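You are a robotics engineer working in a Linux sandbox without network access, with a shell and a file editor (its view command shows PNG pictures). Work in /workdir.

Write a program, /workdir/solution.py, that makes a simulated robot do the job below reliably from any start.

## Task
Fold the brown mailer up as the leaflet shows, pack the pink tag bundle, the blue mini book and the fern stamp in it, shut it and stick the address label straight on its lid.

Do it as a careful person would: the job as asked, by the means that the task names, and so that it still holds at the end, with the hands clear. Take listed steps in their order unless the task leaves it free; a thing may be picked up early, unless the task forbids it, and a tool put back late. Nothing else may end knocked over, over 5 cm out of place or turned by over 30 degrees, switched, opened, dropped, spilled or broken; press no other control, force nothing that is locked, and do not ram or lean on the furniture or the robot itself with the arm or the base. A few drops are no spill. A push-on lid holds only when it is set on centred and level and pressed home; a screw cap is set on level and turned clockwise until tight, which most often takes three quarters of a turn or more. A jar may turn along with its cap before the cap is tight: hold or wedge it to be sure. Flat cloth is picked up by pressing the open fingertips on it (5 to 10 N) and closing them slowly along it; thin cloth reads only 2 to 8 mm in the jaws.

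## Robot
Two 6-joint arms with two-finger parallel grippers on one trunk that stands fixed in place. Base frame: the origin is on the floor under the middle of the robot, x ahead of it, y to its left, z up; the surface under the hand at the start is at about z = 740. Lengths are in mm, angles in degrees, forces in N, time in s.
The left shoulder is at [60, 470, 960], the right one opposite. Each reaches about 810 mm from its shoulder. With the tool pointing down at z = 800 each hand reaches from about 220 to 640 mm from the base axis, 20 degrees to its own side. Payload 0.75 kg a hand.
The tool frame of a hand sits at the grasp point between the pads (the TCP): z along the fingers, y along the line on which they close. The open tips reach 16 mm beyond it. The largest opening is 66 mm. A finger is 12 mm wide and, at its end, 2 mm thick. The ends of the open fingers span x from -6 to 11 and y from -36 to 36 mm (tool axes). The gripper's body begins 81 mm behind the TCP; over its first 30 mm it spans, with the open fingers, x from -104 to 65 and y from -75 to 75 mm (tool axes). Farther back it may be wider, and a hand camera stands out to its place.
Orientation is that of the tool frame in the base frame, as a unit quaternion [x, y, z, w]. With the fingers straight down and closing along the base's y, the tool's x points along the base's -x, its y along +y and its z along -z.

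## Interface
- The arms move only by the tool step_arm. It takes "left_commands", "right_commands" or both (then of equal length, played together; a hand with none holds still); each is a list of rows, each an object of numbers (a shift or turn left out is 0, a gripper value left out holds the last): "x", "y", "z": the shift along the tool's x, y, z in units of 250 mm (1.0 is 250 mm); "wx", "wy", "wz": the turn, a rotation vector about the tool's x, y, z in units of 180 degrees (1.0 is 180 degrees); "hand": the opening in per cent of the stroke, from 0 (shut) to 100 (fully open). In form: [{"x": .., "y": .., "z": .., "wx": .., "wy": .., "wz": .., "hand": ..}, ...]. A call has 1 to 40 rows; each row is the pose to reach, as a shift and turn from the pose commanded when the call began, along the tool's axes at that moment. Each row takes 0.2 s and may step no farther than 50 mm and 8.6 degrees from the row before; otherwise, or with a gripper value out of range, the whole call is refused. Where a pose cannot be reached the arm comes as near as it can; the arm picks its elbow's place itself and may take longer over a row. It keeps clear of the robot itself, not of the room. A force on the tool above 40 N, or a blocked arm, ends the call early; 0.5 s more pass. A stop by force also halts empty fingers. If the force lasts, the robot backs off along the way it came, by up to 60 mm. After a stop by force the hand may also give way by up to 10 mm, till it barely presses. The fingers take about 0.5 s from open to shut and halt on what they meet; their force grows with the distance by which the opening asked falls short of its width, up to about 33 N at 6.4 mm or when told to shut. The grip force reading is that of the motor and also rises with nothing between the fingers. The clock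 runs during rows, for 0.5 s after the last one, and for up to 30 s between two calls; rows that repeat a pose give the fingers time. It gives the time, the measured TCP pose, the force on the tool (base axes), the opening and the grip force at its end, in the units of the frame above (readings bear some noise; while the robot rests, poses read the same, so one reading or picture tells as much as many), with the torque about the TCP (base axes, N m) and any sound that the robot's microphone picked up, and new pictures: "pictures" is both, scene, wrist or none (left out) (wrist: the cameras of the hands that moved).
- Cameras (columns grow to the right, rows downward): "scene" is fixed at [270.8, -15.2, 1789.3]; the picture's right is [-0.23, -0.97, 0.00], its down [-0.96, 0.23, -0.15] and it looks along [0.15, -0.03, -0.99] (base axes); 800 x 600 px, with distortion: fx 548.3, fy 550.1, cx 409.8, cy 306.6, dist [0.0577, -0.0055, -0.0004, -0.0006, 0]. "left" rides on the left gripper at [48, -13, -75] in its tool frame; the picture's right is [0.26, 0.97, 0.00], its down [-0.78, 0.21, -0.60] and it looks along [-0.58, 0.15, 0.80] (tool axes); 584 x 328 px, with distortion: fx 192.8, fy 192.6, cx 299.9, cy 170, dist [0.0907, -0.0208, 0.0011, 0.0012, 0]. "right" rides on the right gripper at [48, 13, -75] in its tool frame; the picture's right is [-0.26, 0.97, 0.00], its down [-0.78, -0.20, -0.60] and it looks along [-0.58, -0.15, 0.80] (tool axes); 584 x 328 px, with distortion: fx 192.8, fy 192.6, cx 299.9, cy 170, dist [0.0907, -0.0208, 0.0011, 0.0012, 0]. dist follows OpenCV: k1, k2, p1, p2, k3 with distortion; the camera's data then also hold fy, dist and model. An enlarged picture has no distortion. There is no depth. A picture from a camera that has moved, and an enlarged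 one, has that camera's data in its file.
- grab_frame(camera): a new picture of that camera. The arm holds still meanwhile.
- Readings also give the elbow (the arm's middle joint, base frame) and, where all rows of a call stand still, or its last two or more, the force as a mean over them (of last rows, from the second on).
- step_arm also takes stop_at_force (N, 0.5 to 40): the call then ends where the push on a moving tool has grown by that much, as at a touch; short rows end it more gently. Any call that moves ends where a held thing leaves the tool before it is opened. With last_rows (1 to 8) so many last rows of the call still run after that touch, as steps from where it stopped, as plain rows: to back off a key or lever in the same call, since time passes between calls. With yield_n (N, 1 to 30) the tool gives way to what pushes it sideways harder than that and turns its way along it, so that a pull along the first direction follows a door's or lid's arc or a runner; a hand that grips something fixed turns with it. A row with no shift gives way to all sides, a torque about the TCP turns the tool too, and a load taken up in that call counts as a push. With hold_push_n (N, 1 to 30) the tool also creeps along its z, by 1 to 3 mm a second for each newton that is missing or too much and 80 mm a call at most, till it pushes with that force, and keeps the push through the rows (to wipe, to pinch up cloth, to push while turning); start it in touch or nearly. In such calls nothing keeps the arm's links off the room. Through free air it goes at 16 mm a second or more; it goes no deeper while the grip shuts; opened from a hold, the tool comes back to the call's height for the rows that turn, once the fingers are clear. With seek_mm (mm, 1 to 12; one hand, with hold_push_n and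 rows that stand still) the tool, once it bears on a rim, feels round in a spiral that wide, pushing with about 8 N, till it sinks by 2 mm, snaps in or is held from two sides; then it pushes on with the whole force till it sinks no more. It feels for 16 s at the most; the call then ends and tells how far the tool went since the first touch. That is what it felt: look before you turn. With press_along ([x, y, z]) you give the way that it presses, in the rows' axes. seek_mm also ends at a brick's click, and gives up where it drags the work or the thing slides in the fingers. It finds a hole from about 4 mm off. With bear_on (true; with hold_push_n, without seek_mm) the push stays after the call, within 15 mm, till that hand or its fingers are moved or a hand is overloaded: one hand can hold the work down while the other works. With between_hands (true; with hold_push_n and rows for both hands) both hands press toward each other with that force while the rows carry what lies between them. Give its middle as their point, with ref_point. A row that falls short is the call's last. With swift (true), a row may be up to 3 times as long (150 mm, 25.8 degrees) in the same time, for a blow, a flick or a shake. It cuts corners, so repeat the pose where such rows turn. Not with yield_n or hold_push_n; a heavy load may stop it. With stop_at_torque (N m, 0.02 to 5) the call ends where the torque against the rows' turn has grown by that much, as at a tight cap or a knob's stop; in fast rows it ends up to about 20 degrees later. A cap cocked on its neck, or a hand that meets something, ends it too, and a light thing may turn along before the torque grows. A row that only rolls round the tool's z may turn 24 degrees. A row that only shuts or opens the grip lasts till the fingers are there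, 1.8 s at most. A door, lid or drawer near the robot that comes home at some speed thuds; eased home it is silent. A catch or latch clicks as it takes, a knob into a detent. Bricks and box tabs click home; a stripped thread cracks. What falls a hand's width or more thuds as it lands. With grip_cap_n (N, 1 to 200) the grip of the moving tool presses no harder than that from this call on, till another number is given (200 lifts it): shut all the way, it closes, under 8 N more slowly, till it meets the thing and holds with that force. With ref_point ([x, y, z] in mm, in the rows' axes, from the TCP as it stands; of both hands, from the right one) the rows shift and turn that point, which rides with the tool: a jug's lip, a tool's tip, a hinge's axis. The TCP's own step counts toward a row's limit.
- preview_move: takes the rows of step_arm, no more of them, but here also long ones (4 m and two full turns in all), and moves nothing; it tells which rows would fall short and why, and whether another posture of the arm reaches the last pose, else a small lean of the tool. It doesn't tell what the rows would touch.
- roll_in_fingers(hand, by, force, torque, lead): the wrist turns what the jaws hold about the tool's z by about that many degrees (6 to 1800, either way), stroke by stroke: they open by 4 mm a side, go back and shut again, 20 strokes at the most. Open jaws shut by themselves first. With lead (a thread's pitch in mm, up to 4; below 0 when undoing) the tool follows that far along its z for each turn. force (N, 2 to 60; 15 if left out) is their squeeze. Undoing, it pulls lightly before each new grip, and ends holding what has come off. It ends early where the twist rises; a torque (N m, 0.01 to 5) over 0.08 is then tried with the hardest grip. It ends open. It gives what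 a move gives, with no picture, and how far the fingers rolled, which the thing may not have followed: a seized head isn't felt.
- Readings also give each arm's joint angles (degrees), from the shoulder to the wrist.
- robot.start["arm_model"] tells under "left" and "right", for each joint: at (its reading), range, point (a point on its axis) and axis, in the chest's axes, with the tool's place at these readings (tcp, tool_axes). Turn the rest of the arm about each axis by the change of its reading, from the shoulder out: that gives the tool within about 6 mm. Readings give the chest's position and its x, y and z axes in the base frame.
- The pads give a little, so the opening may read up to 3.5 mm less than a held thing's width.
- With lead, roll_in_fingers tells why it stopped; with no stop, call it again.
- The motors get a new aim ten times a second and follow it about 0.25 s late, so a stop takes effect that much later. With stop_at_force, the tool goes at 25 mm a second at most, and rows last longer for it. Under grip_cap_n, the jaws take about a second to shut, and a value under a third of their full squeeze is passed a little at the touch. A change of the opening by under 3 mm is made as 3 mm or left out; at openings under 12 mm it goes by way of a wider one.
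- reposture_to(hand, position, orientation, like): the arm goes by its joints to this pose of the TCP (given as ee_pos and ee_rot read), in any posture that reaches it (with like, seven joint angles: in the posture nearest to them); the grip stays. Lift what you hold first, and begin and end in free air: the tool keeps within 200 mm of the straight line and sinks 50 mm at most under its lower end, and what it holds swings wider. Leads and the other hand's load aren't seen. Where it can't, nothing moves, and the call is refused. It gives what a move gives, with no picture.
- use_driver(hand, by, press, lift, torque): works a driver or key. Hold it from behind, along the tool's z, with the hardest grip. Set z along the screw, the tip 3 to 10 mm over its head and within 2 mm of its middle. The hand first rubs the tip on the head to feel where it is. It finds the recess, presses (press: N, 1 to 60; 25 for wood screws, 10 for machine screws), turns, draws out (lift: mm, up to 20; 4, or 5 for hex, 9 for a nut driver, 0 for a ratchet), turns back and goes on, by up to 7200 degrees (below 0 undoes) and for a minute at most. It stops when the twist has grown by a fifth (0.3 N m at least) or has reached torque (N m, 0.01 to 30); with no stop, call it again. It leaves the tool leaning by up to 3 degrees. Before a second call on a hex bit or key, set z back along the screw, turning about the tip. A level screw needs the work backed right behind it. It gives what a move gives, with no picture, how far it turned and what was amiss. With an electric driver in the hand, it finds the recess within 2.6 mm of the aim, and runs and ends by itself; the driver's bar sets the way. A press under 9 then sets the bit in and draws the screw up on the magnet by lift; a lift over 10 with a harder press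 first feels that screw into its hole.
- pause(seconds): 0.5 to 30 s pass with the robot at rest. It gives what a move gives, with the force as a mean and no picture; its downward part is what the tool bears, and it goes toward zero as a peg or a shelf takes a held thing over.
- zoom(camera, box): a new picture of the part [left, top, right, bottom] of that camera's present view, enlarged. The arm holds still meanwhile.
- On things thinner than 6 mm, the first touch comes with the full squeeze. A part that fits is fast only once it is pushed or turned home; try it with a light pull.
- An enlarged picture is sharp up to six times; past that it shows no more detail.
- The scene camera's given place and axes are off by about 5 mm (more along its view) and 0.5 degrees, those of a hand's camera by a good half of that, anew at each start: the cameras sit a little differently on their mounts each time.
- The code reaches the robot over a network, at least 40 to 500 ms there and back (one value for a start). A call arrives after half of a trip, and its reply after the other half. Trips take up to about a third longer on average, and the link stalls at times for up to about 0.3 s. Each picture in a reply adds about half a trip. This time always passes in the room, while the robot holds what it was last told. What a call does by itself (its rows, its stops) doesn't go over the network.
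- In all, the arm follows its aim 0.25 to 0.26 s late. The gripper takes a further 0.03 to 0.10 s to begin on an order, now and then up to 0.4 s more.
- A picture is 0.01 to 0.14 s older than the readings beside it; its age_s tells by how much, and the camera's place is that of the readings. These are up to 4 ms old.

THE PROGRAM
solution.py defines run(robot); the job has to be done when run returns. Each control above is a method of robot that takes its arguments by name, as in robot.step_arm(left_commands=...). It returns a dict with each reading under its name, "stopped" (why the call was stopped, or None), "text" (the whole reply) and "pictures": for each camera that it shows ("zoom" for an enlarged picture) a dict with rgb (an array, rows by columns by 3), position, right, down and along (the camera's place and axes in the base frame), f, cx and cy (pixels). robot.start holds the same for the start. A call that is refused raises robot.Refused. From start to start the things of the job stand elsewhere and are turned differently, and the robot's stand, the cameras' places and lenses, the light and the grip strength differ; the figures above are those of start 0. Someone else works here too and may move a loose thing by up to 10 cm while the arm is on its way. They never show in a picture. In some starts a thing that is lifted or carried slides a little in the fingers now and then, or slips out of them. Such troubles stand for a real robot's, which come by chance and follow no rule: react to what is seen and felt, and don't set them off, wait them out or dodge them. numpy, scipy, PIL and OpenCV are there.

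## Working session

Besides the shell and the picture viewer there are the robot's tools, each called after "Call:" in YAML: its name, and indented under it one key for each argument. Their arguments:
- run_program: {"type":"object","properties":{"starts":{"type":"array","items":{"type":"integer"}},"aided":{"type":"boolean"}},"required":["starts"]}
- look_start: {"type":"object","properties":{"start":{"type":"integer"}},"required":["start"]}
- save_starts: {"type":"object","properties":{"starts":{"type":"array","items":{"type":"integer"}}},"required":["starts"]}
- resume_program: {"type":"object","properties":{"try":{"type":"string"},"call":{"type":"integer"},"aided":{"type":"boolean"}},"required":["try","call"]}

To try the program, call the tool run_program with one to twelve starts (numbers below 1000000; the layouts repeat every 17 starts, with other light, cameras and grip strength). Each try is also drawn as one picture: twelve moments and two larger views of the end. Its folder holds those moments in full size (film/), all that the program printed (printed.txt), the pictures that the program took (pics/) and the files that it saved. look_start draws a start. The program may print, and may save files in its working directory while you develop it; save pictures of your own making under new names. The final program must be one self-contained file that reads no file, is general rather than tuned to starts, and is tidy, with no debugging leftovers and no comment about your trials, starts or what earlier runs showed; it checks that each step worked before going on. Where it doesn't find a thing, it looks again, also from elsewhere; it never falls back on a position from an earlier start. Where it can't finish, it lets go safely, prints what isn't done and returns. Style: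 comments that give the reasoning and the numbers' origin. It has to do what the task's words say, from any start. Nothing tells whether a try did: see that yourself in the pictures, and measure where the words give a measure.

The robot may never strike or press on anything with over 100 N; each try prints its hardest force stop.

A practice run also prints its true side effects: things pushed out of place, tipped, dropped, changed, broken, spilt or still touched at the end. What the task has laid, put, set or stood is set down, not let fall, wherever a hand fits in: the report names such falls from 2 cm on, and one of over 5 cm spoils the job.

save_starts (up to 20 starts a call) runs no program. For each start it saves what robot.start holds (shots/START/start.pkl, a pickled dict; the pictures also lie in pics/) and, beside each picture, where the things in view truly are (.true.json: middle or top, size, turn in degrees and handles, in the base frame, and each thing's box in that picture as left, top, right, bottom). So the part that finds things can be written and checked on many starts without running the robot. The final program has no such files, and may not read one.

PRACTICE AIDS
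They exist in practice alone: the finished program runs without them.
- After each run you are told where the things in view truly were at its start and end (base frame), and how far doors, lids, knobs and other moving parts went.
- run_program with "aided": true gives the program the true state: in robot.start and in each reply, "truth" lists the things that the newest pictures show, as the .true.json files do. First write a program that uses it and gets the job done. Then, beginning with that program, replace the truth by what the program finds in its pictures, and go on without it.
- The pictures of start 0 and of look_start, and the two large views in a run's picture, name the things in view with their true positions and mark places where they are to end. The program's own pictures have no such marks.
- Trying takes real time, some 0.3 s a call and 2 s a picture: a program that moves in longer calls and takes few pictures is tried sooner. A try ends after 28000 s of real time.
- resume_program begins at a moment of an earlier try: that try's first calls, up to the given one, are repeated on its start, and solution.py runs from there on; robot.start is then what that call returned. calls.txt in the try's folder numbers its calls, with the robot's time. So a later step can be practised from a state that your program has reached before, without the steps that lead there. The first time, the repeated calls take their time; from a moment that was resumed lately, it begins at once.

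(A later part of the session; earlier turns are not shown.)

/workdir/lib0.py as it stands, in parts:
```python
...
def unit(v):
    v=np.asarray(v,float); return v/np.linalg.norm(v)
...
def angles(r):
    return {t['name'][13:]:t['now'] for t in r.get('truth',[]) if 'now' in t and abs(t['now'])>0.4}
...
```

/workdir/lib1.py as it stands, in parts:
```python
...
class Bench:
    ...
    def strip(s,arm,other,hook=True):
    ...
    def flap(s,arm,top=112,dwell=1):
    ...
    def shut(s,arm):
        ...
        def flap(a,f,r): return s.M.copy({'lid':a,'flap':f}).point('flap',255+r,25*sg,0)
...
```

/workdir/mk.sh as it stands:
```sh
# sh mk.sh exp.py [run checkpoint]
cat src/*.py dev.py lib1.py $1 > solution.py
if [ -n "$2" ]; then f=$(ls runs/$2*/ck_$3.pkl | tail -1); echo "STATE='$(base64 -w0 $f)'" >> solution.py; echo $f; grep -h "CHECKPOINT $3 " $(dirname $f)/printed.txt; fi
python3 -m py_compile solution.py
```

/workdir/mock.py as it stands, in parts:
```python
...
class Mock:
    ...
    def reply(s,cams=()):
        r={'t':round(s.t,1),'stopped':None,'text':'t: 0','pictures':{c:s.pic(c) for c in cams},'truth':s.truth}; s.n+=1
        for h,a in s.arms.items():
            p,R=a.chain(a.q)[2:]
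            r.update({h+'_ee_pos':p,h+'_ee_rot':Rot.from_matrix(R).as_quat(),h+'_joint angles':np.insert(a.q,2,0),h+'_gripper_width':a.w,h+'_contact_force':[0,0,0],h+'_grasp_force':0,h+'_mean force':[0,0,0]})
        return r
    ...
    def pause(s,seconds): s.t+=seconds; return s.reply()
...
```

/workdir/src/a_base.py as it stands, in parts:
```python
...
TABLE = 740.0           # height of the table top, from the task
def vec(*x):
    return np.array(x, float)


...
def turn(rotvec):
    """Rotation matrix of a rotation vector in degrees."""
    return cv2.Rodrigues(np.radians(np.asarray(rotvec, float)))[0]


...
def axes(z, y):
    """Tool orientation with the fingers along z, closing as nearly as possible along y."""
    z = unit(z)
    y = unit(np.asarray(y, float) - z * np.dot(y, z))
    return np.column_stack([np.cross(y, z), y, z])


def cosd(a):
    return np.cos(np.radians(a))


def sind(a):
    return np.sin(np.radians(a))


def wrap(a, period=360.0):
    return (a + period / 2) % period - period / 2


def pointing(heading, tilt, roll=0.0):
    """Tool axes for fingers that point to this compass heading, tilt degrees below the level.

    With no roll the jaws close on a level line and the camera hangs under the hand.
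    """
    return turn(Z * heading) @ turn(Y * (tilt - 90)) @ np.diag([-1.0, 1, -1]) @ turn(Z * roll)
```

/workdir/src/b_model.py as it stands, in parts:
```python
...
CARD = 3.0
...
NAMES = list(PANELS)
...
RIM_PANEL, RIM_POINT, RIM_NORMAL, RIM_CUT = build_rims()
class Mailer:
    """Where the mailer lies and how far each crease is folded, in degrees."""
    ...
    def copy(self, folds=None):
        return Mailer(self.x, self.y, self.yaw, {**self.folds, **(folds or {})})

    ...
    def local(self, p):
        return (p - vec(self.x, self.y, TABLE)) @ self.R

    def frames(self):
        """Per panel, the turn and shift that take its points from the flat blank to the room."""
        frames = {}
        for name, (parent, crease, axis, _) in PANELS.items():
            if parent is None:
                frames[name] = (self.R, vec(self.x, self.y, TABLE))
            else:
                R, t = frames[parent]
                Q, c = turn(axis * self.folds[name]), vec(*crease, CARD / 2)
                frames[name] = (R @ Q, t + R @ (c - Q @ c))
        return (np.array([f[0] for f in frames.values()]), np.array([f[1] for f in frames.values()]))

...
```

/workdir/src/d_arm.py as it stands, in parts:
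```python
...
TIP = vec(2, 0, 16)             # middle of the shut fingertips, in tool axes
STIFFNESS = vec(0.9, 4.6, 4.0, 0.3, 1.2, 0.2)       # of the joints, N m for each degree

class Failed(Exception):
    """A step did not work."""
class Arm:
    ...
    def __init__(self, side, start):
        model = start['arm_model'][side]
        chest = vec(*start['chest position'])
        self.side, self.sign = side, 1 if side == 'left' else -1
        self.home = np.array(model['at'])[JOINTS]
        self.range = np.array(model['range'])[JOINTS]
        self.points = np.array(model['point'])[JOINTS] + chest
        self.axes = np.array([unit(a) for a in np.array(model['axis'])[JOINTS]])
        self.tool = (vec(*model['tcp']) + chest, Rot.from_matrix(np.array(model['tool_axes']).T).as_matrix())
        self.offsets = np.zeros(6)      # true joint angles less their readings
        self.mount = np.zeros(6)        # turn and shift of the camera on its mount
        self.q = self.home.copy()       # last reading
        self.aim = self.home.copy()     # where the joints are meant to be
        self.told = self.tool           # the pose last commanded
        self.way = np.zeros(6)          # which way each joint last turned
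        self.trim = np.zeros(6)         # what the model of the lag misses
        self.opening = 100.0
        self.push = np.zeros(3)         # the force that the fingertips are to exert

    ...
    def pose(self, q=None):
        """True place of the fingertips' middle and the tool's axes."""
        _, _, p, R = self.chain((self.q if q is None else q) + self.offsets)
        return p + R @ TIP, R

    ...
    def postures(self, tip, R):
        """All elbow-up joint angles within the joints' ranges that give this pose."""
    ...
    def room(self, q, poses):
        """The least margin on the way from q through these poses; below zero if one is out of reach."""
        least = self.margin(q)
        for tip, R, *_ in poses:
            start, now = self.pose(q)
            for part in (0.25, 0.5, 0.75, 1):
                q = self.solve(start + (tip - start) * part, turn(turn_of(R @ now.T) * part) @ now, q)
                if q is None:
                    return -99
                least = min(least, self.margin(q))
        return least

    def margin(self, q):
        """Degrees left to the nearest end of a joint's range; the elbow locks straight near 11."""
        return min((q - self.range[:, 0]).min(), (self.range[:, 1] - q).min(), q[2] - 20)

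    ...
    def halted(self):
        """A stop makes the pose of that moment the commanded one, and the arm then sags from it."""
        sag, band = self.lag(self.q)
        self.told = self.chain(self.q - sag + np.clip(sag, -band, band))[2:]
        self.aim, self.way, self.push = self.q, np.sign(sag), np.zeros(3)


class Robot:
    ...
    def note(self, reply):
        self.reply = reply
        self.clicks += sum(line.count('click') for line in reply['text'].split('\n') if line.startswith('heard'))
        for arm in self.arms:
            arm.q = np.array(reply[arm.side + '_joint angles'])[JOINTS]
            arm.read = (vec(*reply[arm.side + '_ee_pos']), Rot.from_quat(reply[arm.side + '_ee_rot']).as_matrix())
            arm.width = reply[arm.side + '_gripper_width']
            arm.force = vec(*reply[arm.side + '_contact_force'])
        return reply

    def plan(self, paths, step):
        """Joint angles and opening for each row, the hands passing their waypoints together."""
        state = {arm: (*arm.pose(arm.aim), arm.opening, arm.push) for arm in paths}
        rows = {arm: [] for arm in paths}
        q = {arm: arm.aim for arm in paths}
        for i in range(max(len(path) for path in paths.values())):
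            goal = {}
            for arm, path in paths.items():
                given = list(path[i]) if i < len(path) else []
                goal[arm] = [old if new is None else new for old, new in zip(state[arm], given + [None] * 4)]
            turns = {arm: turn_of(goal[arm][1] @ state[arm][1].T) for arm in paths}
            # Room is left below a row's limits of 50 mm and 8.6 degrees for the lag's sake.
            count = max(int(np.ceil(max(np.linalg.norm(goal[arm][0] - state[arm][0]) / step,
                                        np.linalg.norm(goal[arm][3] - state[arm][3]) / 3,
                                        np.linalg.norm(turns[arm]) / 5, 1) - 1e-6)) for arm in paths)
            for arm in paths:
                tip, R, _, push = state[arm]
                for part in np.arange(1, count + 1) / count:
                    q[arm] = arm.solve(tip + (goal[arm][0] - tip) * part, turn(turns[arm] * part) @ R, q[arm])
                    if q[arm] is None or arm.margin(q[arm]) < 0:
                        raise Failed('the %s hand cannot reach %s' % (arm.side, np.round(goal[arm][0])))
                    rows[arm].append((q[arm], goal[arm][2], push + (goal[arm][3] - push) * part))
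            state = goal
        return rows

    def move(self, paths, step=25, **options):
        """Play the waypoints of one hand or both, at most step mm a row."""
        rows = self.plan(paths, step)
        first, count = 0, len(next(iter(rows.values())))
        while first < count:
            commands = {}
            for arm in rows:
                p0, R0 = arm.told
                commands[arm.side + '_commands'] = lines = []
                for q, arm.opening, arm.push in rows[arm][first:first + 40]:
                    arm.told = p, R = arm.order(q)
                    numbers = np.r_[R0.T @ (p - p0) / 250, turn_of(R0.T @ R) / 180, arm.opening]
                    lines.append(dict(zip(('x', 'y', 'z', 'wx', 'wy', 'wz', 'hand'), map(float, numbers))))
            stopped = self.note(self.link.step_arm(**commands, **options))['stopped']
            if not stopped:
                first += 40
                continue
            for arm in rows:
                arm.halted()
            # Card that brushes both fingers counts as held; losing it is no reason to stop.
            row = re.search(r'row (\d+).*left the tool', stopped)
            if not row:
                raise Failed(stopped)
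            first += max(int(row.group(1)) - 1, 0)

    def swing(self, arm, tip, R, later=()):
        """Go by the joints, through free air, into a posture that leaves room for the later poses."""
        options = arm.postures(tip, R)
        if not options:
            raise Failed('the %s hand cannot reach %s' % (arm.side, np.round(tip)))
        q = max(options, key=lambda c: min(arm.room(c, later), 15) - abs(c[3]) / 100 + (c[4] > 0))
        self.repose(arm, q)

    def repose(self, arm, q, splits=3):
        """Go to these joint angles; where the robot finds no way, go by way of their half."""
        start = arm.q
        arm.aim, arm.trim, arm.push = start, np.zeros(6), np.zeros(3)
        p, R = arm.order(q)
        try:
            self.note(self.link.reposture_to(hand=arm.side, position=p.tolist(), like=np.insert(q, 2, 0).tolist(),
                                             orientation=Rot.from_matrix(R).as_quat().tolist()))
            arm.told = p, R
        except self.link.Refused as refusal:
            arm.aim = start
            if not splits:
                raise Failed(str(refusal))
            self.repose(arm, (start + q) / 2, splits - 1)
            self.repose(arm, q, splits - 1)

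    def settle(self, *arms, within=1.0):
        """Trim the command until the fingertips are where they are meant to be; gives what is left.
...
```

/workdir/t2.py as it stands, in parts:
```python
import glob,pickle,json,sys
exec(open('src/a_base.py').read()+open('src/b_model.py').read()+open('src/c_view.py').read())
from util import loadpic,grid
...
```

```bash
cd /workdir && mkdir -p old && cp -r src old/src_1 && cp dev.py mock.py lib1.py mk.sh old/ && mv e[0-9]*.py exp_lib.py lib0.py kin0.py fitarm.py old/ && python3 - <<'E'
s=open('src/d_arm.py').read()
s=s.replace('''STIFFNESS = vec(''','''JAW = 0.33                      # how far each fingertip is from that middle, for one per cent of opening
FREE = np.zeros(3)              # no push
STIFFNESS = vec(''')
s=s.replace("self.push = np.zeros(3)         # the force that the fingertips are to exert","self.push = FREE                # the force that the fingertips are to exert\n        self.carrying = False")
s=s.replace('''        """The least margin on the way from q through these poses; below zero if one is out of reach."""''','''        """The least margin on the way from q through these poses; below zero if one is out of reach.

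        A wrist that is nearly straight counts as a small margin, since its joints spin there.
        """''')
s=s.replace("least = min(least, self.margin(q))\n","least = min(least, self.margin(q), abs(q[4]) / 2)\n")
s=s.replace('''    def margin(self, q):''','''    def posture_for(self, poses):
        """A rating, and the posture at the first pose that leaves the most room for the others."""
        return max(((min(self.room(q, poses[1:]), 15) - abs(q[3]) / 100 + (q[4] > 0), q)
                    for q in self.postures(*poses[0][:2])), key=lambda option: option[0], default=(-99, None))

    def margin(self, q):''')
s=s.replace("self.aim, self.way, self.push = self.q, np.sign(sag), np.zeros(3)","self.aim, self.way, self.push = self.q, np.sign(sag), FREE")
s=s.replace("arm.aim, arm.trim, arm.push = start, np.zeros(6), np.zeros(3)","arm.aim, arm.trim, arm.push = start, np.zeros(6), FREE")
s=s.replace("            if not row:\n","            if not row or any(arm.carrying for arm in rows):\n")
a=s.index("    def swing("); b=s.index("    def repose(")
s=s[:a]+'''    def swing(self, arm, tip, R, later=()):
        """Go by the joints, through free air, into a posture that leaves room for the later poses."""
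        rating, q = arm.posture_for([(tip, R), *later])
        if rating < -2:
            raise Failed('the %s hand cannot reach its work' % arm.side)
        self.repose(arm, q)

'''+s[b:]
s=s.replace('''            arm.read = (vec(*reply[arm.side + '_ee_pos']), Rot.from_quat(reply[arm.side + '_ee_rot']).as_matrix())
''','')
s=s.replace('''    def plan(self, paths, step):''','''    def wait(self, seconds):
        self.note(self.link.pause(seconds=seconds))

    def plan(self, paths, step):''')
open('src/d_arm.py','w').write(s)
s=open('src/b_model.py').read()
s=s.replace('''    def frames(self):''','''    def apart(self, other):
        """How far the farthest corner of the bottom, 112 mm from its middle, is from the other's."""
        return np.hypot(self.x - other.x, self.y - other.y) + 112 * np.radians(abs(self.yaw - other.yaw))

    def frames(self):''')
open('src/b_model.py','w').write(s)
E
cat > src/h_bench.py <<'E'


# ---------------------------------------------------------------- moves that all steps share
def lower_jaw(point, R):
    """Where the middle of the open fingertips is when the lower one of them is at this point."""
    return point + R[:, 1] * np.sign(R[2, 1]) * 100 * JAW


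def resistance(angle, length):
    """Moment in N mm with which a crease of this length resists its first folding."""
    return (0.45 * angle + 7) * length / 120


def overbend(rest):
    """How far to bend a crease, for some seconds, so that it springs back to this angle."""
    return rest / 0.64 + 8.3


class Bench(Robot):
    """The robot together with what it knows of the things before it.

    Places are given in mailer axes as for the left hand, and are mirrored for the right one.
    """

    def __init__(self, link):
        super().__init__(link)
        self.mailer, self.scene_error, self.things = None, np.zeros(6), {}
        # A hand is 'away', 'watching', 'working', or holds the mailer in the way that is named here.
        self.duty = {arm: 'away' for arm in self.arms}

    def other(self, arm):
        return self.right if arm is self.left else self.left

    def at(self, arm, u, v, w):
        return self.mailer.at(u, arm.sign * v, w)

    def along(self, arm, u, v, w):
        return self.mailer.R @ vec(u, arm.sign * v, w)

    def aim(self, arm, heading, tilt, roll=0):
        return self.mailer.R @ pointing(arm.sign * heading, tilt, arm.sign * roll)

    def panel(self, name, folds):
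        """Turn and shift of a panel if these creases were folded so."""
        Rs, ts = self.mailer.copy(folds).frames()
        return Rs[NAMES.index(name)], ts[NAMES.index(name)]

    def aside(self, arm):
        """Free air beside the mailer, where the hand may swing round without sweeping over anything."""
        return vec(320, arm.sign * max(270, 290 + arm.sign * self.mailer.y), TABLE + 235)

    def enter(self, arm, poses, opening):
        """Make ready beside the mailer for work that passes through these poses."""
        self.release(arm)
        self.swing(arm, self.aside(arm), poses[0][1], [*poses, (self.aside(arm), poses[-1][1])])
        arm.opening, self.duty[arm] = opening, 'working'

    def leave(self, arm, *via):
        self.move({arm: [(arm.pose()[0], None, None, FREE), *[(p,) for p in via], (self.aside(arm),)]})
        self.duty[arm] = 'away'

    def grip(self, arm, force):
        """Shut the jaws; under a cap on their force this takes about a second."""
        self.move({arm: [(None, None, 0)] + [()] * 4}, grip_cap_n=force)

    def ungrip(self, arm, opening):
        """Open the jaws, in a call of its own so that they are clear before the hand moves."""
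        self.move({arm: [(None, None, opening, FREE), (), ()]}, grip_cap_n=200)

    def release(self, *arms):
        """Take these hands off the mailer if they are holding it."""
        for arm in arms:
            if self.duty[arm] in ('away', 'watching', 'working'):
                continue
            if self.duty[arm] in ('front wall', 'side wall'):
                self.move({arm: [(arm.pose()[0], None, None, FREE), ()]})
                self.ungrip(arm, 45)
            out = self.along(arm, 0, 30, 55) if self.duty[arm] == 'wall top' else 100 * Z
            self.leave(arm, arm.pose()[0] + out)

    def let_go(self):
        """After a mishap: open the working hands, draw them back along their fingers, and clear the table."""
        for arm in sorted(self.arms, key=lambda arm: self.duty[arm] != 'working'):
            if self.duty[arm] == 'working':
                arm.carrying = False
                tip, R = arm.pose()
                self.move({arm: [(tip, R, None, FREE)]})
                self.ungrip(arm, min(100, arm.width / (2 * JAW) + 30))
                back = tip - 60 * R[:, 2] * (tip[2] < TABLE + 200)
                self.leave(arm, back, back + max(0, TABLE + 150 - back[2]) * Z)
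            self.release(arm)

    def until(self, done, step, tries=4):
        """Repeat a step, which begins from whatever the cameras last showed, until its work is done."""
        trouble = 'no progress'
        for _ in range(tries):
            if done():
                return
            try:
                step()
            except Failed as failure:
                trouble = failure
                print('%s; letting go and looking again' % failure)
                self.let_go()
                self.look(self.mailer.folds)
        if not done():
            raise Failed(trouble)

    # ------------------------------------------------------------ looking
    def watch(self, arm):
        """Turn the hand's camera toward the mailer, with the fingers out of the way below it."""
        if self.duty[arm] == 'away':
            self.swing(arm, self.aside(arm), pointing(-78 * arm.sign, 16, 180))
            self.move({arm: [(None, None, 100)]})
            self.duty[arm] = 'watching'

    def shots(self, points):
        """Enlarged pictures of these points, from the scene camera and from the hands that are free."""
        for arm in self.arms:
            self.watch(arm)
        return [close_up(self, arm, points) for arm in (None, *self.arms) if not arm or self.duty[arm] == 'watching']

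    def look(self, expected=None):
        """Measure the mailer anew. The creases that are named have moved, probably to these angles."""
        self.mailer = track(self, self.mailer.copy(expected), list(expected or ()))

    def moved(self):
        """Look, and give up the step if the mailer is no longer where the hands took it to be."""
        before = self.mailer
        self.look()
        if self.mailer.apart(before) > 20:
            raise Failed('the mailer has moved')

    # ------------------------------------------------------------ holding
    def press(self, spots, force):
        """Set the shut fingertips of one hand or both down on the card: {arm: (point, tool axes)}."""
        # A leaning fingertip touches with its corner, 6 mm from its middle.
        low = {arm: point + 6 * abs(R[2, 0]) * Z for arm, (point, R) in spots.items()}
        for arm, (point, R) in spots.items():
            self.enter(arm, [(point + 100 * Z, R), (point, R)], 0)
        self.move({arm: [(p + 100 * Z,), (p + 8 * Z,)] for arm, p in low.items()})
        self.settle(*spots)
        self.move({arm: [(p - Z,), (None, None, None, -force * Z)] for arm, p in low.items()}, step=4)

    def spot(self, arm, place, attitude=None):
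        """A point on the flat card and the tool's axes; by default the hand leans toward its shoulder."""
        point = self.at(arm, *place, CARD)
        reach = point - arm.points[1]
        return point, self.aim(arm, *attitude) if attitude else pointing(np.degrees(np.arctan2(reach[1], reach[0])), 62)

    def hold(self, arm, place, attitude=None, force=14):
        """Pin the card to the mat with one fingertip."""
        if self.duty[arm] != (place, force):
            self.press({arm: self.spot(arm, place, attitude)}, force)
            self.duty[arm] = (place, force)
            self.moved()

    def carry(self, arm, goal):
        """Slide the box, one of whose walls is between the jaws, to the goal."""
        tip, R = arm.pose()
        self.move({arm: [(tip, R, 0, -2 * Z), (), ()]}, grip_cap_n=25)
        self.move({arm: [(goal.at(*self.mailer.local(tip)), goal.R @ self.mailer.R.T @ R), (), ()]}, step=8)
        self.mailer = goal.copy(self.mailer.folds)

    def clamp(self, arm, goal=None):
        """Pinch the front wall and bear down on it, which keeps the box from sliding and from turning."""
        if self.duty[arm] == 'front wall':
            return
        tip, R = self.at(arm, -61.5, 36, 54), self.aim(arm, -90, 55, 180)
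        self.enter(arm, [(tip + 70 * Z, R), (tip, R)], 50)
        self.move({arm: [(tip + 70 * Z,), (tip,)]})
        self.settle(arm)
        self.grip(arm, 25)
        if not 0.8 < arm.width < 7:
            raise Failed('the front wall is not between the jaws')
        if goal:
            self.carry(arm, goal)
        self.move({arm: [(None, None, None, -10 * Z), ()]})
        self.duty[arm] = 'front wall'
        self.moved()

    def steady(self, arm):
        """Bear down on the top of a side wall, the one place that the closing lid leaves free."""
        if self.duty[arm] == 'wall top':
            return
        tip, R = self.at(arm, -22, 91, 77), self.aim(arm, -90, 58, 180)
        self.enter(arm, [(tip, R)], 60)
        self.move({arm: [(self.at(arm, -22, 125, 130),), (tip + 8 * Z,)]})
        self.settle(arm)
        self.move({arm: [(tip,), (None, None, None, -10 * Z), ()]}, step=4)
        self.duty[arm] = 'wall top'
        self.moved()

    # ------------------------------------------------------------ placing
    def best_place(self, x, y, yaw, panels, low=(), high=()):
        """A place near (x, y) where these panels lie clear of the other things.

        The hands need the rectangles low (u from, to, v from, to) free of all things, and high
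        free of the feeder. Nudging a thing that is to be packed matters less than nudging the feeder.
        """
        def filled(rectangles):
            return [(u, v, 0) for u0, u1, v0, v1 in rectangles
                    for u in np.linspace(u0, u1, 6) for v in np.linspace(v0, v1, 9)]
        card = list(RIM_POINT[np.isin(RIM_PANEL, [NAMES.index(name) for name in panels])])
        points = {False: np.array(card + filled(low)), True: np.array(card + filled(low) + filled(high))}

        def cost(place):
            total = abs(place.y - y) + 2 * abs(place.x - x)
            for name, thing in self.things.items():
                tall = name not in ITEMS
                gap = thing.gap(points[tall] @ place.R.T + place.at(0, 0, 0))
                total += (40 if tall else 10) * max(0, 18 - gap)
            return total
        return min((Mailer(x + dx, y + dy, yaw) for dx in (-10, 0, 10) for dy in range(-120, 121, 4)), key=cost)

    def slide(self, goal, within):
        """Slide the blank to the goal under two fingertips, which grip card better than card grips the mat."""
        def once():
            start = self.mailer
            # The back ears are far from the robot's platform; once they are up, the side strips serve.
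            spot = ((98, 116), None) if start.folds['back'] < 10 else ((0, 135), (-90, 60))
            self.press({arm: self.spot(arm, *spot) for arm in self.arms}, 4)
            paths, ends = {}, {}
            for arm in self.arms:
                place = (*start.local(arm.pose()[0])[:2], arm.pose(arm.aim)[0][2] - TABLE)
                way = [Mailer(start.x + t * (goal.x - start.x), start.y + t * (goal.y - start.y),
                              start.yaw + t * (goal.yaw - start.yaw)).at(*place) for t in (0.02, 0.25, 0.5, 0.75, 1)]
                paths[arm] = [(p, None, None, 2 * unit(way[-1] - way[0]) - 4 * Z) for p in way] + [()]
                ends[arm] = way[-1]
            self.move(paths, step=6)
            for _ in range(3):
                short = {arm: (ends[arm] - arm.pose()[0]) * vec(1, 1, 0) for arm in self.arms}
                if max(map(np.linalg.norm, short.values())) < 3:
                    break
                self.move({arm: [(arm.pose(arm.aim)[0] + short[arm],), ()] for arm in self.arms}, step=4)
            self.mailer = goal.copy(start.folds)
            self.move({arm: [(arm.pose()[0], None, None, FREE), (arm.pose()[0] + 100 * Z,), (self.aside(arm),)]
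                       for arm in self.arms})
            self.duty = {arm: 'away' for arm in self.arms}
            self.look()
        self.until(lambda: self.mailer.apart(goal) < within, once, 5)
E
cat > src/i_fold.py <<'E'


# ---------------------------------------------------------------- folding the box
def named(part, arm):
    return part + (' L' if arm.sign > 0 else ' R')


def height(b, arm, name, edge):
    """How high a point on the edge of a panel is above the table."""
    return b.mailer.point(name, edge[0], arm.sign * edge[1])[2] - TABLE


def hook(b, arm, name, edge, inward, width, attitude, top, hold):
    """Lift the edge of a panel that lies flat, so that a finger can get under it afterwards.

    No finger is thin enough to slip under the card. So one stands on the mat against the edge,
    the other hand shoves the blank at it with 4.5 N, and friction lets it take the edge along
    on an arc about the crease. The panel keeps about a third of that bend.
    """
    other, push = b.other(arm), 4.5
    b.hold(other, *hold, force=7)
    held = other.pose(other.aim)[0]
    R, d = b.aim(arm, *attitude), b.along(arm, *inward, 0)
    foot = b.at(arm, *edge, 0) - 5 * d
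    b.enter(arm, [(lower_jaw(foot, R), R)], 100)
    b.move({arm: [(lower_jaw(foot + 90 * Z, R),), (lower_jaw(foot + 8 * Z, R),)]})
    b.settle(arm)
    b.move({arm: [(lower_jaw(foot, R), None, None, -5 * Z), ()]}, step=3)

    def pushing(force):
        return None, None, None, force
    b.move({other: [pushing(-3 * d - 7 * Z), (held - 6 * d,), pushing(-(2 + push) * d - 9 * Z), (),
                    pushing(-push * d - 14 * Z), ()],
            arm: [(), (), pushing(push * d - 5 * Z)]}, step=1.5)
    unload = [pushing(push * d + f * Z) for f in (-3, -2, -2, -2, -1, -1, 0, 1)]
    spokes = [Z * sind(a) - d * cosd(a) for a in range(3, top + 1, 3)]
    crease = foot + width * d + 0.5 * Z
    b.move({arm: unload + [(lower_jaw(crease + (width - 0.8) * s, R), None, None, -push * s) for s in spokes] + [()],
            other: [()] * len(unload) + [pushing(push * (s @ d) * d - 14 * Z) for s in spokes]})
    out = foot - 10 * d
    b.move({arm: [(arm.pose()[0], None, None, FREE), (lower_jaw(out + (width * sind(top) + 5) * Z, R),),
                  (lower_jaw(out + 100 * Z, R),)],
            other: [(other.pose()[0], None, None, -10 * Z)]}, step=12)
    b.leave(arm)
    b.release(other)
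    b.look({name: 0.55 * (top - 12)})


def raise_front(b):
    """Push the front wall up and over, far enough for it to spring back upright."""
    arm, other, edge = b.left, b.right, (-134, 28)
    if height(b, arm, 'front', edge) < 15:
        return hook(b, arm, 'front', edge, (1, 0), 72.5, (0, 83, -90), 48, ((38, 22), (-90, 55, -90)))
    b.hold(other, (40, 60), (-90, 55, -90))
    R, ahead, start = b.aim(arm, 0, 80, -90), b.mailer.R[:, 0], b.mailer.folds['front']

    def against(a):
        """At first the wall's edge rides on the finger; beyond upright the tip bears on its face."""
        r, off, past = (72, 0, 10 + a / 8) if a < 90 else (55, 2.5, 0)
        spoke, normal = Z * sind(a) - ahead * cosd(a), ahead * sind(a) + Z * cosd(a)
        point = b.at(arm, -61.5, 45, CARD / 2) + r * spoke - off * normal + past * R[:, 2]
        return lower_jaw(point, R), R, None, resistance(a, 180) / r * normal + ahead * max(0, 1 - a / 90)
    top = overbend(88)
    outside = against(start)[0] - 8 * ahead
    b.enter(arm, [(outside, R), against(top)], 100)
    b.move({arm: [(outside + 80 * Z,), (outside,)]})
    b.move({arm: [against(a) for a in np.linspace(start, 84, 12)]}, step=6)
    b.move({arm: [against(a) for a in np.linspace(95, top, 7)]}, step=10)
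    b.settle(arm)
    b.wait(12)
    b.move({arm: [(against(a)[0], R, None, FREE) for a in (135, 122, 109, 96, 70)]}, step=10)
    b.leave(arm, against(70)[0] + 70 * Z)
    b.release(other)
    b.look({'front': 86})


def raise_back(b):
    """Raise the back wall by the lid's left wing, which keeps the lid in line with the wall."""
    arm, other, edge = b.left, b.right, (200, 145.2)
    if height(b, arm, 'wing L', edge) < 7:
        return hook(b, arm, 'wing L', edge, (0, -1), 63.5, (-90, 68, -90), 30, ((200, 20), None))

    def grip(wall, lid, wing, opening=0):
        """The lower finger lies under the wing, 38 mm from its crease."""
        R, t = b.panel('wing L', {'back': wall, 'lid': lid, 'wing L': wing})
        return R @ vec(200, 119.7, JAW * opening or CARD / 2) + t, R @ pointing(-90, 0, -90), opening
    top = 159       # with the give of lid and wing this bends the wall to about 145 degrees

    def over(wall):
        """The lid is held back a little so that it passes above the front wall."""
        part = (wall - 76) / (top - 76)
        return grip(wall, -7 - 23 * part, -6 - 4 * part)
    b.hold(other, (-15, 45), (-90, 66))
    folds = b.mailer.folds
    if folds['back'] < 15:
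        R = b.aim(arm, -90, 42, -90)
        under = [(lower_jaw(b.at(arm, 200, v, w), R), R) for v, w in ((160, 70), (155, 8), (150, 3.5), (120, 3.5))]
        b.enter(arm, [under[1], grip(0, 0, 40), over(76), over(top), over(104)], 100)
        b.move({arm: under[:2]})
        b.settle(arm)
        b.move({arm: under[2:]}, step=5)
        b.move({arm: [grip(0, 0, 38, 100), grip(8, 4, 36, 100), grip(16, 8, 30, 100)]}, step=8)
        b.move({arm: [grip(16, 8, 30, opening) for opening in (80, 60, 40, 25, 12, 0, 0, 0, 0)]})
        rise = [grip(a, 12 - a / 4, 39.6 - 0.6 * a) for a in range(20, 77, 8)]
    else:
        tip, R, _ = grip(folds['back'], folds['lid'], folds['wing L'])
        b.enter(arm, [(tip, R), over(76), over(top), over(104)], 60)
        b.move({arm: [(tip - 70 * R[:, 2],), (tip,)]})
        b.grip(arm, 200)
        rise = [over(a) for a in np.linspace(min(folds['back'] + 5, 76), 76, 6)]
    if not 0.8 < arm.width < 7:
        raise Failed('the wing is not between the jaws')
    b.move({arm: rise}, step=12)
    # The wall is about to sweep over the bottom, so the other hand moves out to the strip, then away.
    b.release(other)
    b.press({other: b.spot(other, (-30, 205), (-90, 72, -90))}, 6)
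    b.duty[other] = 'strip'

    def bend(angles):
        return [(*over(a), resistance(a, 180) / 73 * b.along(arm, -sind(a), 0, cosd(a)) - Z) for a in angles]
    b.move({arm: bend(np.linspace(83, 125, 7))}, step=12)
    b.release(other)
    b.move({arm: bend(np.linspace(130, top, 5))}, step=12)
    b.settle(arm)
    b.wait(12)
    b.move({arm: [(*over(a), FREE) for a in np.linspace(top - 10, 104, 5)]}, step=12)
    b.ungrip(arm, 100)
    tip, R, _ = over(104)
    b.leave(arm, tip - 60 * R[:, 2])
    b.look({'back': 86, 'lid': -6, 'wing L': 0})


def nudge_ear(b, arm):
    """Push a back ear round with the fingertips, out from under the wing that hides it from above."""
    name = named('back ear', arm)

    def behind(a, off=4, back=0):
        heading, tilt, w = [np.interp(a, (0, 60, 90, 140), values)
                            for values in ((-105, -85, -80, -76), (38, 38, 37, 35), (32, 32, 31, 25))]
        R = b.aim(arm, heading, tilt)
        return b.mailer.copy({name: a}).point(name, 61.5 + w, arm.sign * 137.7, -off) - back * R[:, 2], R
    start = b.mailer.folds[name]
    b.enter(arm, [behind(a) for a in (start, 60, 125, 50)], 0)
    b.move({arm: [(behind(start, 16, 70)[0] + 40 * Z,), behind(start, 16, 40), behind(start, 16)]})
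    b.settle(arm)
    b.move({arm: [(*behind(a), None, resistance(a, 68) / 48 * unit(behind(a + 1)[0] - behind(a)[0]))
                  for a in np.linspace(start, 125, 9)]}, step=8)
    b.move({arm: [(*behind(a), None, FREE) for a in np.linspace(125, 50, 6)] + [behind(50, 8, 40)]}, step=12)
    b.leave(arm)
    b.look({name: 60})


def fold_ear(b, arm, wall):
    """Take an ear between the jaws, overbend it, and then stand its wall upright by it."""
    name, end = named(wall + ' ear', arm), 1 if wall == 'back' else -1
    b.hold(b.other(arm), (-10, 118), (-90, 86, 180), 10)
    if wall == 'back' and b.mailer.folds[name] < 40:
        return nudge_ear(b, arm)
    # The fingers lie in the ear's plane; at the back they lean out to clear the lid.
    steep, w = (53, 45) if wall == 'back' else (80, 42)
    start, leaning, top = b.mailer.folds[name] + 8, b.mailer.folds[wall], overbend(87)

    def grip(a, opening=0, lean=None):
        R, t = b.panel(name, {name: a, wall: lean or np.interp(a, (start, start + 40), (leaning, 85))})
        z, x = vec(-end * sind(steep), -arm.sign * cosd(steep), 0), vec(-end * cosd(steep), arm.sign * sind(steep), 0)
        return R @ vec(end * (61.5 + w), arm.sign * 132.7, CARD / 2) + t, R @ axes(z, np.cross(z, x)), opening
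    tip, R, _ = grip(start)
    b.enter(arm, [grip(a) for a in (start, 100, top, 90)], 55)
    b.move({arm: [(tip - 60 * R[:, 2] + 60 * Z,), (tip - 60 * R[:, 2],), (tip,)]})
    b.settle(arm)
    b.move({arm: [grip(start, opening) for opening in (50, 30, 15, 0, 0, 0)]})
    if not 0.8 < arm.width < 7:
        raise Failed('the ear is not between the jaws')
    b.move({arm: [grip(a) for a in np.linspace(start, top, 14)[1:]]}, step=12)
    b.settle(arm)
    b.wait(12)
    b.move({arm: [grip(a) for a in np.linspace(top - 10, 90, 6)] + [grip(90, 0, 90)]}, step=12)
    b.settle(arm)
    b.wait(5)
    b.ungrip(arm, 40)
    tip, R, _ = grip(90, 0, 90)
    b.leave(arm, tip - 60 * R[:, 2], tip - 60 * R[:, 2] + 60 * Z)
    b.look({name: 87, wall: 86})


def curl_strip(b, arm):
    """Get a finger under a side strip, grip its end and crease the outer wall by standing it up."""
    outer, top, inner = (named(part, arm) for part in ('outer', 'top', 'inner'))

    def grip(a, bend, opening=0):
        R, t = b.panel(inner, {outer: a, top: 8, inner: bend})
        return (R @ vec(-33, arm.sign * 211.1, JAW * opening or CARD / 2) + t,
                R @ pointing(-90 * arm.sign, 0, -90 * arm.sign), opening)
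    R = b.aim(arm, -90, 55, -90)
    under = [(lower_jaw(b.at(arm, -33, v, w), R), R) for v, w in ((258, 70), (252, 9), (248, 4), (228, 5), (212, 18))]
    b.enter(arm, [under[1], grip(45, 26), grip(91, 5), grip(55, 15)], 100)
    b.move({arm: under[:2]})
    b.settle(arm)
    b.move({arm: under[2:] + [grip(2, 45, 100)]}, step=8)
    b.move({arm: [grip(2, 45, opening) for opening in (80, 60, 40, 25, 12, 0, 0, 0, 0)]})
    if not 0.8 < arm.width < 7:
        raise Failed('the side strip is not between the jaws')
    b.move({arm: [grip(a, 47 - 0.46 * a) for a in np.linspace(15, 91, 6)]}, step=10)
    b.wait(6)
    b.move({arm: [grip(75, 10), grip(55, 15)]}, step=12)
    b.ungrip(arm, 50)
    tip, R, _ = grip(55, 15)
    b.leave(arm, tip - 55 * R[:, 2], b.at(arm, -33, 250, 130))
    b.look({outer: 50, top: 5, inner: 20})


def astride(b, arm, v, w, tilt, opening, finger=1):
    """A pose with the jaws across a side wall and the outer (1) or inner (-1) fingertip at v, w."""
    R = b.aim(arm, -90, tilt, 90)
    inward = R[:, 1] * np.sign(R[:, 1] @ b.along(arm, 0, -1, 0))
    return b.at(arm, -10, v, w) + finger * JAW * opening * inward, R, opening


def roll_strip(b, arm):
    """Roll the strip over the ears and squeeze the double wall until its tabs click into the bottom."""
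    outer, top, inner = (named(part, arm) for part in ('outer', 'top', 'inner'))
    # The inner finger pushes the strip up, rides over it and draws its end down; the outer one backs the wall.
    path = [astride(b, arm, *pose, -1) for pose in ((200, 170, 85, 60), (200, 70, 82, 60), (165, 70, 80, 60),
                                                    (125, 88, 76, 80), (100, 98, 72, 100), (82, 100, 68, 100),
                                                    (65, 98, 65, 100), (42, 88, 62, 100))]
    path += [astride(b, arm, 96, 45, 64, 100), astride(b, arm, 96, 30, 72, 92)]
    b.enter(arm, path + [astride(b, arm, 90, 20, 89, 0)], 60)
    b.move({arm: path[:2]})
    b.move({arm: path[2:]}, step=8)
    b.release(b.other(arm))
    b.look({outer: 88, top: 60, inner: 90})
    heard = b.clicks
    for attempt in range(7):
        b.move({arm: [astride(b, arm, 96, 29, 82, 67), astride(b, arm, 96, 22, 89, 50)]}, step=6)
        b.settle(arm)
        b.move({arm: [astride(b, arm, 90, 20, 84 if attempt else 89, 0)] + [()] * 5}, step=6, grip_cap_n=30)
        # Three layers of card read under 10.2 mm: the tabs are then over their slots.
        for depth, force in ((0, 8), (2, 14), (4, 20)):
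            if b.clicks < heard + 2 and arm.width < 10.2:
                b.move({arm: [(*astride(b, arm, 90, 20 - depth, 89, 0), -force * Z), (), ()]}, step=3, grip_cap_n=10)
        if b.clicks > heard:
            b.mailer.folds.update({outer: 90, top: 82, inner: 98})
            b.duty[arm] = 'side wall'
            b.locked.add(arm)
            return b.look()
        # The tabs have stalled on the bottom; each fresh squeeze sets the creases a little further.
        b.move({arm: [(None, None, None, FREE), astride(b, arm, 96, 30, 80, 80), (), ()]})
        b.look()
    raise Failed('the tabs of the %s wall do not click home' % arm.side)


def build_side(b, arm):
    """Take the next step with a side strip."""
    inner, edge, attitude = named('inner', arm), (-10, 243.4), (-90, 86, 180)
    if height(b, arm, inner, edge) < 12:
        return hook(b, arm, inner, edge, (0, -1), 73, (-90, 68, -90), 48, ((-12, 50), attitude))
    b.hold(b.other(arm), (-25, 50), attitude, 12)
    (curl_strip if b.mailer.folds[named('outer', arm)] < 25 else roll_strip)(b, arm)


def fold_box(b):
    """The leaflet's first four steps: front and back wall, ears, outer walls, inner walls."""
    def fold(name):
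        return b.mailer.folds[name]
    # At x = 395 the hand that lifts the front wall's edge just clears the robot's platform.
    b.slide(b.best_place(397, -10, 0, NAMES), 9)
    b.until(lambda: fold('front') > 74, lambda: raise_front(b), 9)
    # At x = 325 the lid is within reach, and a hand at the side walls still clears the platform.
    flat = [name for name in NAMES if not name.startswith('front')]
    place = b.best_place(322, -15, 1, flat, low=[(-55, 10, 246, 285)])
    b.slide(place, 9)
    b.until(lambda: fold('back') > 70, lambda: raise_back(b), 9)
    b.slide(place, 14)
    for arm in b.arms:
        for wall in ('back', 'front'):
            b.until(lambda: fold(named(wall + ' ear', arm)) > 76, lambda: fold_ear(b, arm, wall), 5)
    b.until(lambda: b.left in b.locked, lambda: build_side(b, b.left), 10)
    b.carry(b.left, b.best_place(330, 25, 0, ('bottom', 'outer R', 'inner R'), high=[(-60, 15, -350, -246)]))
    b.release(b.left)
    b.look()
    b.until(lambda: b.right in b.locked, lambda: build_side(b, b.right), 10)
    b.carry(b.right, Mailer(*HOME))
    b.release(b.right)
    b.look()
E
cat > src/j_pack.py <<'E'


# ---------------------------------------------------------------- packing and shutting
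def pack(b, name):
    """Lay one thing in the middle of the box, on top of those that are there."""
    arm = b.left
    b.release(arm)
    thing = b.things[name] = find_item(b, name)

    def hand(heading):
        """Leaning by 8 degrees keeps the camera clear of the open lid."""
        return pointing(heading, 82, 180)

    def way_in():
        level = CARD + sum(ITEMS[done][2] for done in b.packed)
        return [(b.mailer.at(4, v, w), hand(b.mailer.yaw)) for v, w in ((190, 130), (0, 115), (0, level + 13), (0, level + 5))]

    def way_up(flip):
        return [(thing.centre + (w - thing.size[2] / 2) * Z, hand(thing.yaw + flip)) for w in (120, 30, 5)]
    rating, q, flip = max(((*arm.posture_for(way_up(flip) + way_up(flip)[:1] + way_in()), flip) for flip in (0, 180)),
                          key=lambda option: option[0])
    if rating < -2:
        raise Failed('the %s is out of reach' % name)
    b.repose(arm, q)
    b.duty[arm], arm.opening = 'working', min(100, (thing.size[1] + 20) / (2 * JAW))
    b.move({arm: [(way_up(flip)[0][0] - 50 * Z,)]})
    seen = check_item(b, arm, name, thing)
    seen.yaw = thing.yaw + wrap(seen.yaw - thing.yaw, 180)
    thing = b.things[name] = seen
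    above, near, down = way_up(flip)
    b.move({arm: [near]})
    b.settle(arm)
    b.move({arm: [down]}, step=8)
    b.settle(arm)
    b.grip(arm, 8)

    def held():
        # The pads give by up to 3.5 mm.
        if not -5 < arm.width - thing.size[1] < 4:
            raise Failed('the %s is not between the jaws' % name)
    held()
    arm.carrying = True
    b.move({arm: [above] + way_in()[:1]}, step=20)
    held()
    b.look()
    _, over, near, down = way_in()
    b.move({arm: [over]}, step=20)
    b.settle(arm)
    held()
    b.move({arm: [near]}, step=12)
    b.settle(arm)
    b.move({arm: [down, (None, None, None, -2 * Z), ()]}, step=4)
    held()
    arm.carrying = False
    b.ungrip(arm, (thing.size[1] + 10) / (2 * JAW))
    b.leave(arm, over[0], way_in()[0][0])
    b.look()
    b.packed.append(name)
    del b.things[name]


def fold_flap(b):
    """Crease the tuck flap no further than tucking needs: its spring is what holds the lid shut."""
    arm = b.left
    b.clamp(b.right, Mailer(*HOME) if b.mailer.apart(Mailer(*HOME)) > 15 else None)

    def grip(a, flip, opening=0, back=0):
        R, t = b.panel('flap', {'flap': a})
        z = vec(-sind(15), -cosd(15), 0)
        return R @ (vec(300, 62, CARD / 2) - back * z) + t, R @ axes(z, flip * Z), opening
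    start, top = b.mailer.folds['flap'], 112
    flip = max((1, -1), key=lambda flip: arm.posture_for(
        [grip(start, flip, back=90)] + [grip(a, flip) for a in (start, 55, top)])[0])
    b.enter(arm, [grip(start, flip, back=90)] + [grip(a, flip) for a in (start, 55, top, 62)], 60)
    b.move({arm: [grip(start, flip, 60, back) for back in (90, 30, 0)]})
    b.settle(arm)
    b.move({arm: [grip(start, flip, opening) for opening in (40, 20, 0, 0, 0)]})
    if not 0.8 < arm.width < 7:
        raise Failed('the flap is not between the jaws')
    b.move({arm: [grip(a, flip) for a in np.linspace(start, top, 13)[1:]]}, step=12)
    b.settle(arm)
    b.move({arm: [grip(a, flip) for a in np.linspace(top - 10, 62, 5)]}, step=12)
    b.ungrip(arm, 40)
    b.leave(arm, grip(62, flip, back=90)[0])
    b.look({'flap': 60, 'lid': b.mailer.folds['lid']})


def fold_wing(b, arm):
    """Push a wing round with one finger, then squeeze it flat on the lid so that it stays past square."""
    name = named('wing', arm)
    b.clamp(b.other(arm))
    lid, t = b.panel('lid', {})
    R = lid @ axes(vec(-sind(25), -arm.sign * cosd(25), 0), Z)
    R = R @ turn(180 * Z) if R[2, 0] > 0 else R

    def behind(a, out=0, push=False):
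        """The front finger behind the wing; while pushing it leads by what the lid and the arm give."""
        r = np.interp(a, (0, 60, 90, 140), (52, 54, 50, 45))
        lead, force = np.interp(a, (-15, 15, 60, 100), (0, 7, 7, 0)), np.interp(a, (-15, 15, 140), (0, 0.8, 1.2))
        point = vec(194, arm.sign * (81.7 + r * cosd(a) + out), CARD / 2 + r * sind(a) + push * lead - 100 * JAW)
        return lid @ point + t, R, 100, push * force * lid @ vec(0, -arm.sign * sind(a), cosd(a))
    start = min(b.mailer.folds[name], 90) - 15
    sweep = [behind(a, push=True) for a in np.linspace(start, 135, 11)[1:]]
    b.enter(arm, sweep, 100)
    b.move({arm: [behind(start, 70), behind(start)]})
    b.settle(arm)
    b.move({arm: sweep}, step=10)
    flat = lid @ vec(194, arm.sign * 42, 1.5 * CARD) + t
    b.move({arm: [(flat, R, 30, FREE), (flat, R, 0), (), ()]}, step=6, grip_cap_n=6)
    b.wait(3)
    if not 4 < arm.width < 14:
        raise Failed('wing and lid are not between the jaws')
    b.ungrip(arm, 30)
    b.move({arm: [behind(135), behind(110), behind(90), behind(90, 70)]}, step=12)
    b.leave(arm)
    b.look({name: 100, 'lid': b.mailer.folds['lid']})


def shut_lid(b):
    """One hand spans lid and flap, swings them down and tucks the flap in behind the front wall."""
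    arm = b.right
    b.steady(b.left)

    def on_lid(a, r, off=0):
        return b.mailer.copy({'lid': a}).point('lid', 255 - r, -25, -off)

    def span(rear, front):
        d = (rear - front) @ b.mailer.R
        R = b.mailer.R @ turn(Y * np.degrees(np.arctan2(-d[2], d[0]))) @ pointing(90, 66)
        return (rear + front) / 2, R, min(100, np.linalg.norm(d) / (2 * JAW))

    def both(a, flap, r, off=0):
        """One fingertip on the lid, r from the flap's crease, and one on the flap."""
        return span(on_lid(a, r, off), b.mailer.copy({'lid': a, 'flap': flap}).point('flap', 295, -25, 0))

    def lid_only(a, r):
        return span(on_lid(a, r), on_lid(a, r) - b.mailer.R @ vec(66, 0, 6))
    start = b.mailer.folds['lid']
    swing = [both(a, 86 + a / 5, 12 + a * a / 90) for a in (10, 25, 40, 48) if a > start + 4]
    first = both(start, 86 + start / 5, 12 + max(start, 0) ** 2 / 90, 8)
    b.enter(arm, [(first[0] + 42 * Z, first[1]), first, *swing, both(66, 120, 40), lid_only(90, 25)], first[2])
    b.move({arm: [(b.at(arm, 20, 200, 235),), (first[0] + 42 * Z,)]})
    b.settle(arm)
    b.move({arm: [first] + swing}, step=8)
    b.settle(arm)
    # The flap must be at 106 degrees as it passes the front wall; the jaws' play takes up the rest.
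    tuck = [both(50, 108, 40), both(50, 124, 38), ()] + [both(a, 124, 38) for a in (55, 60, 66)]
    b.move({arm: tuck + [both(66, 100, 40), lid_only(67, 38)]}, step=5)
    b.look({'lid': 67, 'flap': 105})
    if b.mailer.point('flap', 320, 0) @ b.mailer.R[:, 0] < b.mailer.point('front', -134, 0) @ b.mailer.R[:, 0]:
        raise Failed('the flap is outside the front wall')
    b.move({arm: [lid_only(72, 35), lid_only(80, 30), lid_only(88, 25)]}, step=5)
    b.move({arm: [(*lid_only(90, 25), -8 * Z), (), ()]}, step=3)
    b.leave(arm, lid_only(90, 25)[0] + 100 * Z)
    b.release(b.left)
    b.look({'lid': 91, 'flap': 88})


def shut_box(b):
    b.until(lambda: b.mailer.folds['flap'] > 45, lambda: fold_flap(b))
    for arm in b.arms:
        b.until(lambda: b.mailer.folds[named('wing', arm)] > 88, lambda: fold_wing(b, arm))
    b.release(*b.arms)
    b.look()
    b.until(lambda: b.mailer.folds['lid'] > 86, lambda: shut_lid(b))


# ---------------------------------------------------------------- the label
def label_hand(heading, slope, swivel, roll):
    """Jaws on the faces of a label that slopes down along its length; the fingers come in askew by swivel."""
    R = pointing(heading, slope, roll)
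    return turn(R[:, 1] * np.sign(R[2, 1]) * swivel) @ R


def stick_label(b):
    """Peel the label off the feeder by its free end, and roll it down on the lid from the far end on."""
    arm, other = b.right, b.left
    label = b.things['label'] = find_label(b)
    length, bite = label.size[0] - 11, 11 - label.size[0] / 2

    def on_lid(u, w):
        return b.mailer.at(u, LABEL_PLACE, 75 + w)

    def poses(style):
        R, placing = label_hand(label.yaw, 30, *style), label_hand(b.mailer.yaw, 38, *style)
        grip = label.at(bite, 0)
        return [(grip - 50 * R[:, 2] + 90 * Z, R), (label.at(bite - 45, 0), R), (grip, R), (grip + 110 * Z, R),
                (on_lid(-14, 95), placing), (on_lid(bite, 7), placing), (on_lid(-60, 9), placing)]
    style = max(((swivel, roll) for swivel in (35, 22, 48) for roll in (90, -90)),
                key=lambda style: round(arm.posture_for(poses(style))[0]))
    b.swing(arm, *poses(style)[0], poses(style)[1:])
    b.duty[arm], arm.opening = 'working', 45
    b.move({arm: [poses(style)[1]]})
    b.settle(arm)
    label = b.things['label'] = check_label(b, arm, label)
    _, before, grip, _, over, _, _ = poses(style)
    b.move({arm: [before, grip]}, step=8)
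    b.settle(arm)
    b.move({arm: [(grip[0] + 4 * Z,)]})
    b.grip(arm, 10)
    # 63 mm of the label stick to the liner; the part that is free is kept straight, at 33 degrees.
    b.move({arm: [(label.at(-18 + min(k, 63) - (16 + k) * cosd(33), 0) + (16 + k) * sind(33) * Z,)
                  for k in (5, 10, 20, 30, 45, 63, 75, 90)]}, step=4)
    b.look()
    b.move({arm: [(arm.pose(arm.aim)[0] + 45 * Z,), (on_lid(-14, 95), label_hand(b.mailer.yaw, 38, *style))]}, step=15)
    b.settle(arm)
    shift, skew = label_in_hand(b, arm, label_hand(b.mailer.yaw, 38, *style))
    R = label_hand(b.mailer.yaw - skew, 38, *style)
    for slope in (46, 38, 28, 16, 5):
        b.move({arm: [(on_lid(46 - length * cosd(min(slope, 38)), length * sind(slope)) - shift, R)]}, step=4)
        b.settle(arm)
    # The other hand holds the label down while the finger slides out from under the glue.
    R = b.aim(other, -90, 60)
    b.press({other: (on_lid(22, 0), R)}, 5)
    b.ungrip(arm, 15)
    b.move({arm: [(on_lid(u, 9) - shift,) for u in (-40, -50, -60)]}, step=3)
    b.move({arm: [(on_lid(-66, 55),), (b.mailer.at(-50, -150, 150),)]})
    b.duty[arm], b.duty[other] = 'away', 'lid'
    b.stuck = True


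def smooth_label(b):
    """Press the label down all over, two spots at a time, from the middle outward."""
    arm = b.left
    b.release(arm)
    b.look()
    R = b.aim(arm, -90, 66)
    b.enter(arm, [(b.mailer.at(0, LABEL_PLACE, 80), R)], 0)
    b.move({arm: [(b.mailer.at(0, LABEL_PLACE, 130),)]})
    for v in (0, 21, -21):
        for u in (28, 56, 78):
            spot = b.mailer.at(0, LABEL_PLACE + v, 76)
            b.move({arm: [(spot + 10 * Z, R, u / (2 * JAW) if u < 66 else 100)]}, step=10)
            b.move({arm: [(spot,), (None, None, None, -6 * Z), (), (None, None, None, FREE), (spot + 10 * Z,)]}, step=4)
    b.leave(arm, arm.pose()[0] + 60 * Z)


def run(robot):
    b = Bench(robot)
    steps = [('finding the things', survey), ('folding the mailer', fold_box),
             *[('packing the ' + name, lambda b, name=name: b.until(lambda: name in b.packed, lambda: pack(b, name), 6))
               for name in ITEMS],
             ('shutting the mailer', shut_box),
             ('sticking the label on', lambda b: b.until(lambda: b.stuck, lambda: stick_label(b))),
             ('smoothing the label', smooth_label)]
    for i, (_, step) in enumerate(steps):
        try:
            step(b)
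        except (Failed, robot.Refused) as trouble:
            print('Stopped: %s. Not done: %s.' % (trouble, ', '.join(what for what, _ in steps[i:])))
            b.let_go()
            return
    print('The mailer is folded, packed, shut and labelled.')
E
cat runs/046_start16/pics/$(ls runs/046_start16/pics | grep json | head -1); ls runs/*/pics | grep -c zoom; f=$(ls runs/*/pics/*zoom*.json | tail -1); cat $f; python3 -c "
import cv2,sys; print(cv2.imread('$f'[:-4]+'png').shape)"
```

```text
{"position": [299.2, 5.7, 900.7], "right": [0.9937, -0.0583, 0.0961], "down": [-0.1052, -0.7846, 0.611], "along": [0.0398, -0.6172, -0.7857], "f": 192.8, "cx": 299.9, "cy": 170.0, "fy": 192.6, "dist": [0.0907, -0.0208, 0.0011, 0.0012, 0], "model": "radial", "age_s": 0.046}44
{"position": [279.6, -37.3, 848.9], "right": [-0.9485, -0.2879, -0.1322], "down": [-0.3118, 0.7743, 0.5506], "along": [-0.0562, 0.5634, -0.8243], "f": 880.7, "cx": 16.6, "cy": 258.5, "age_s": 0.016}(327, 584, 3)
```

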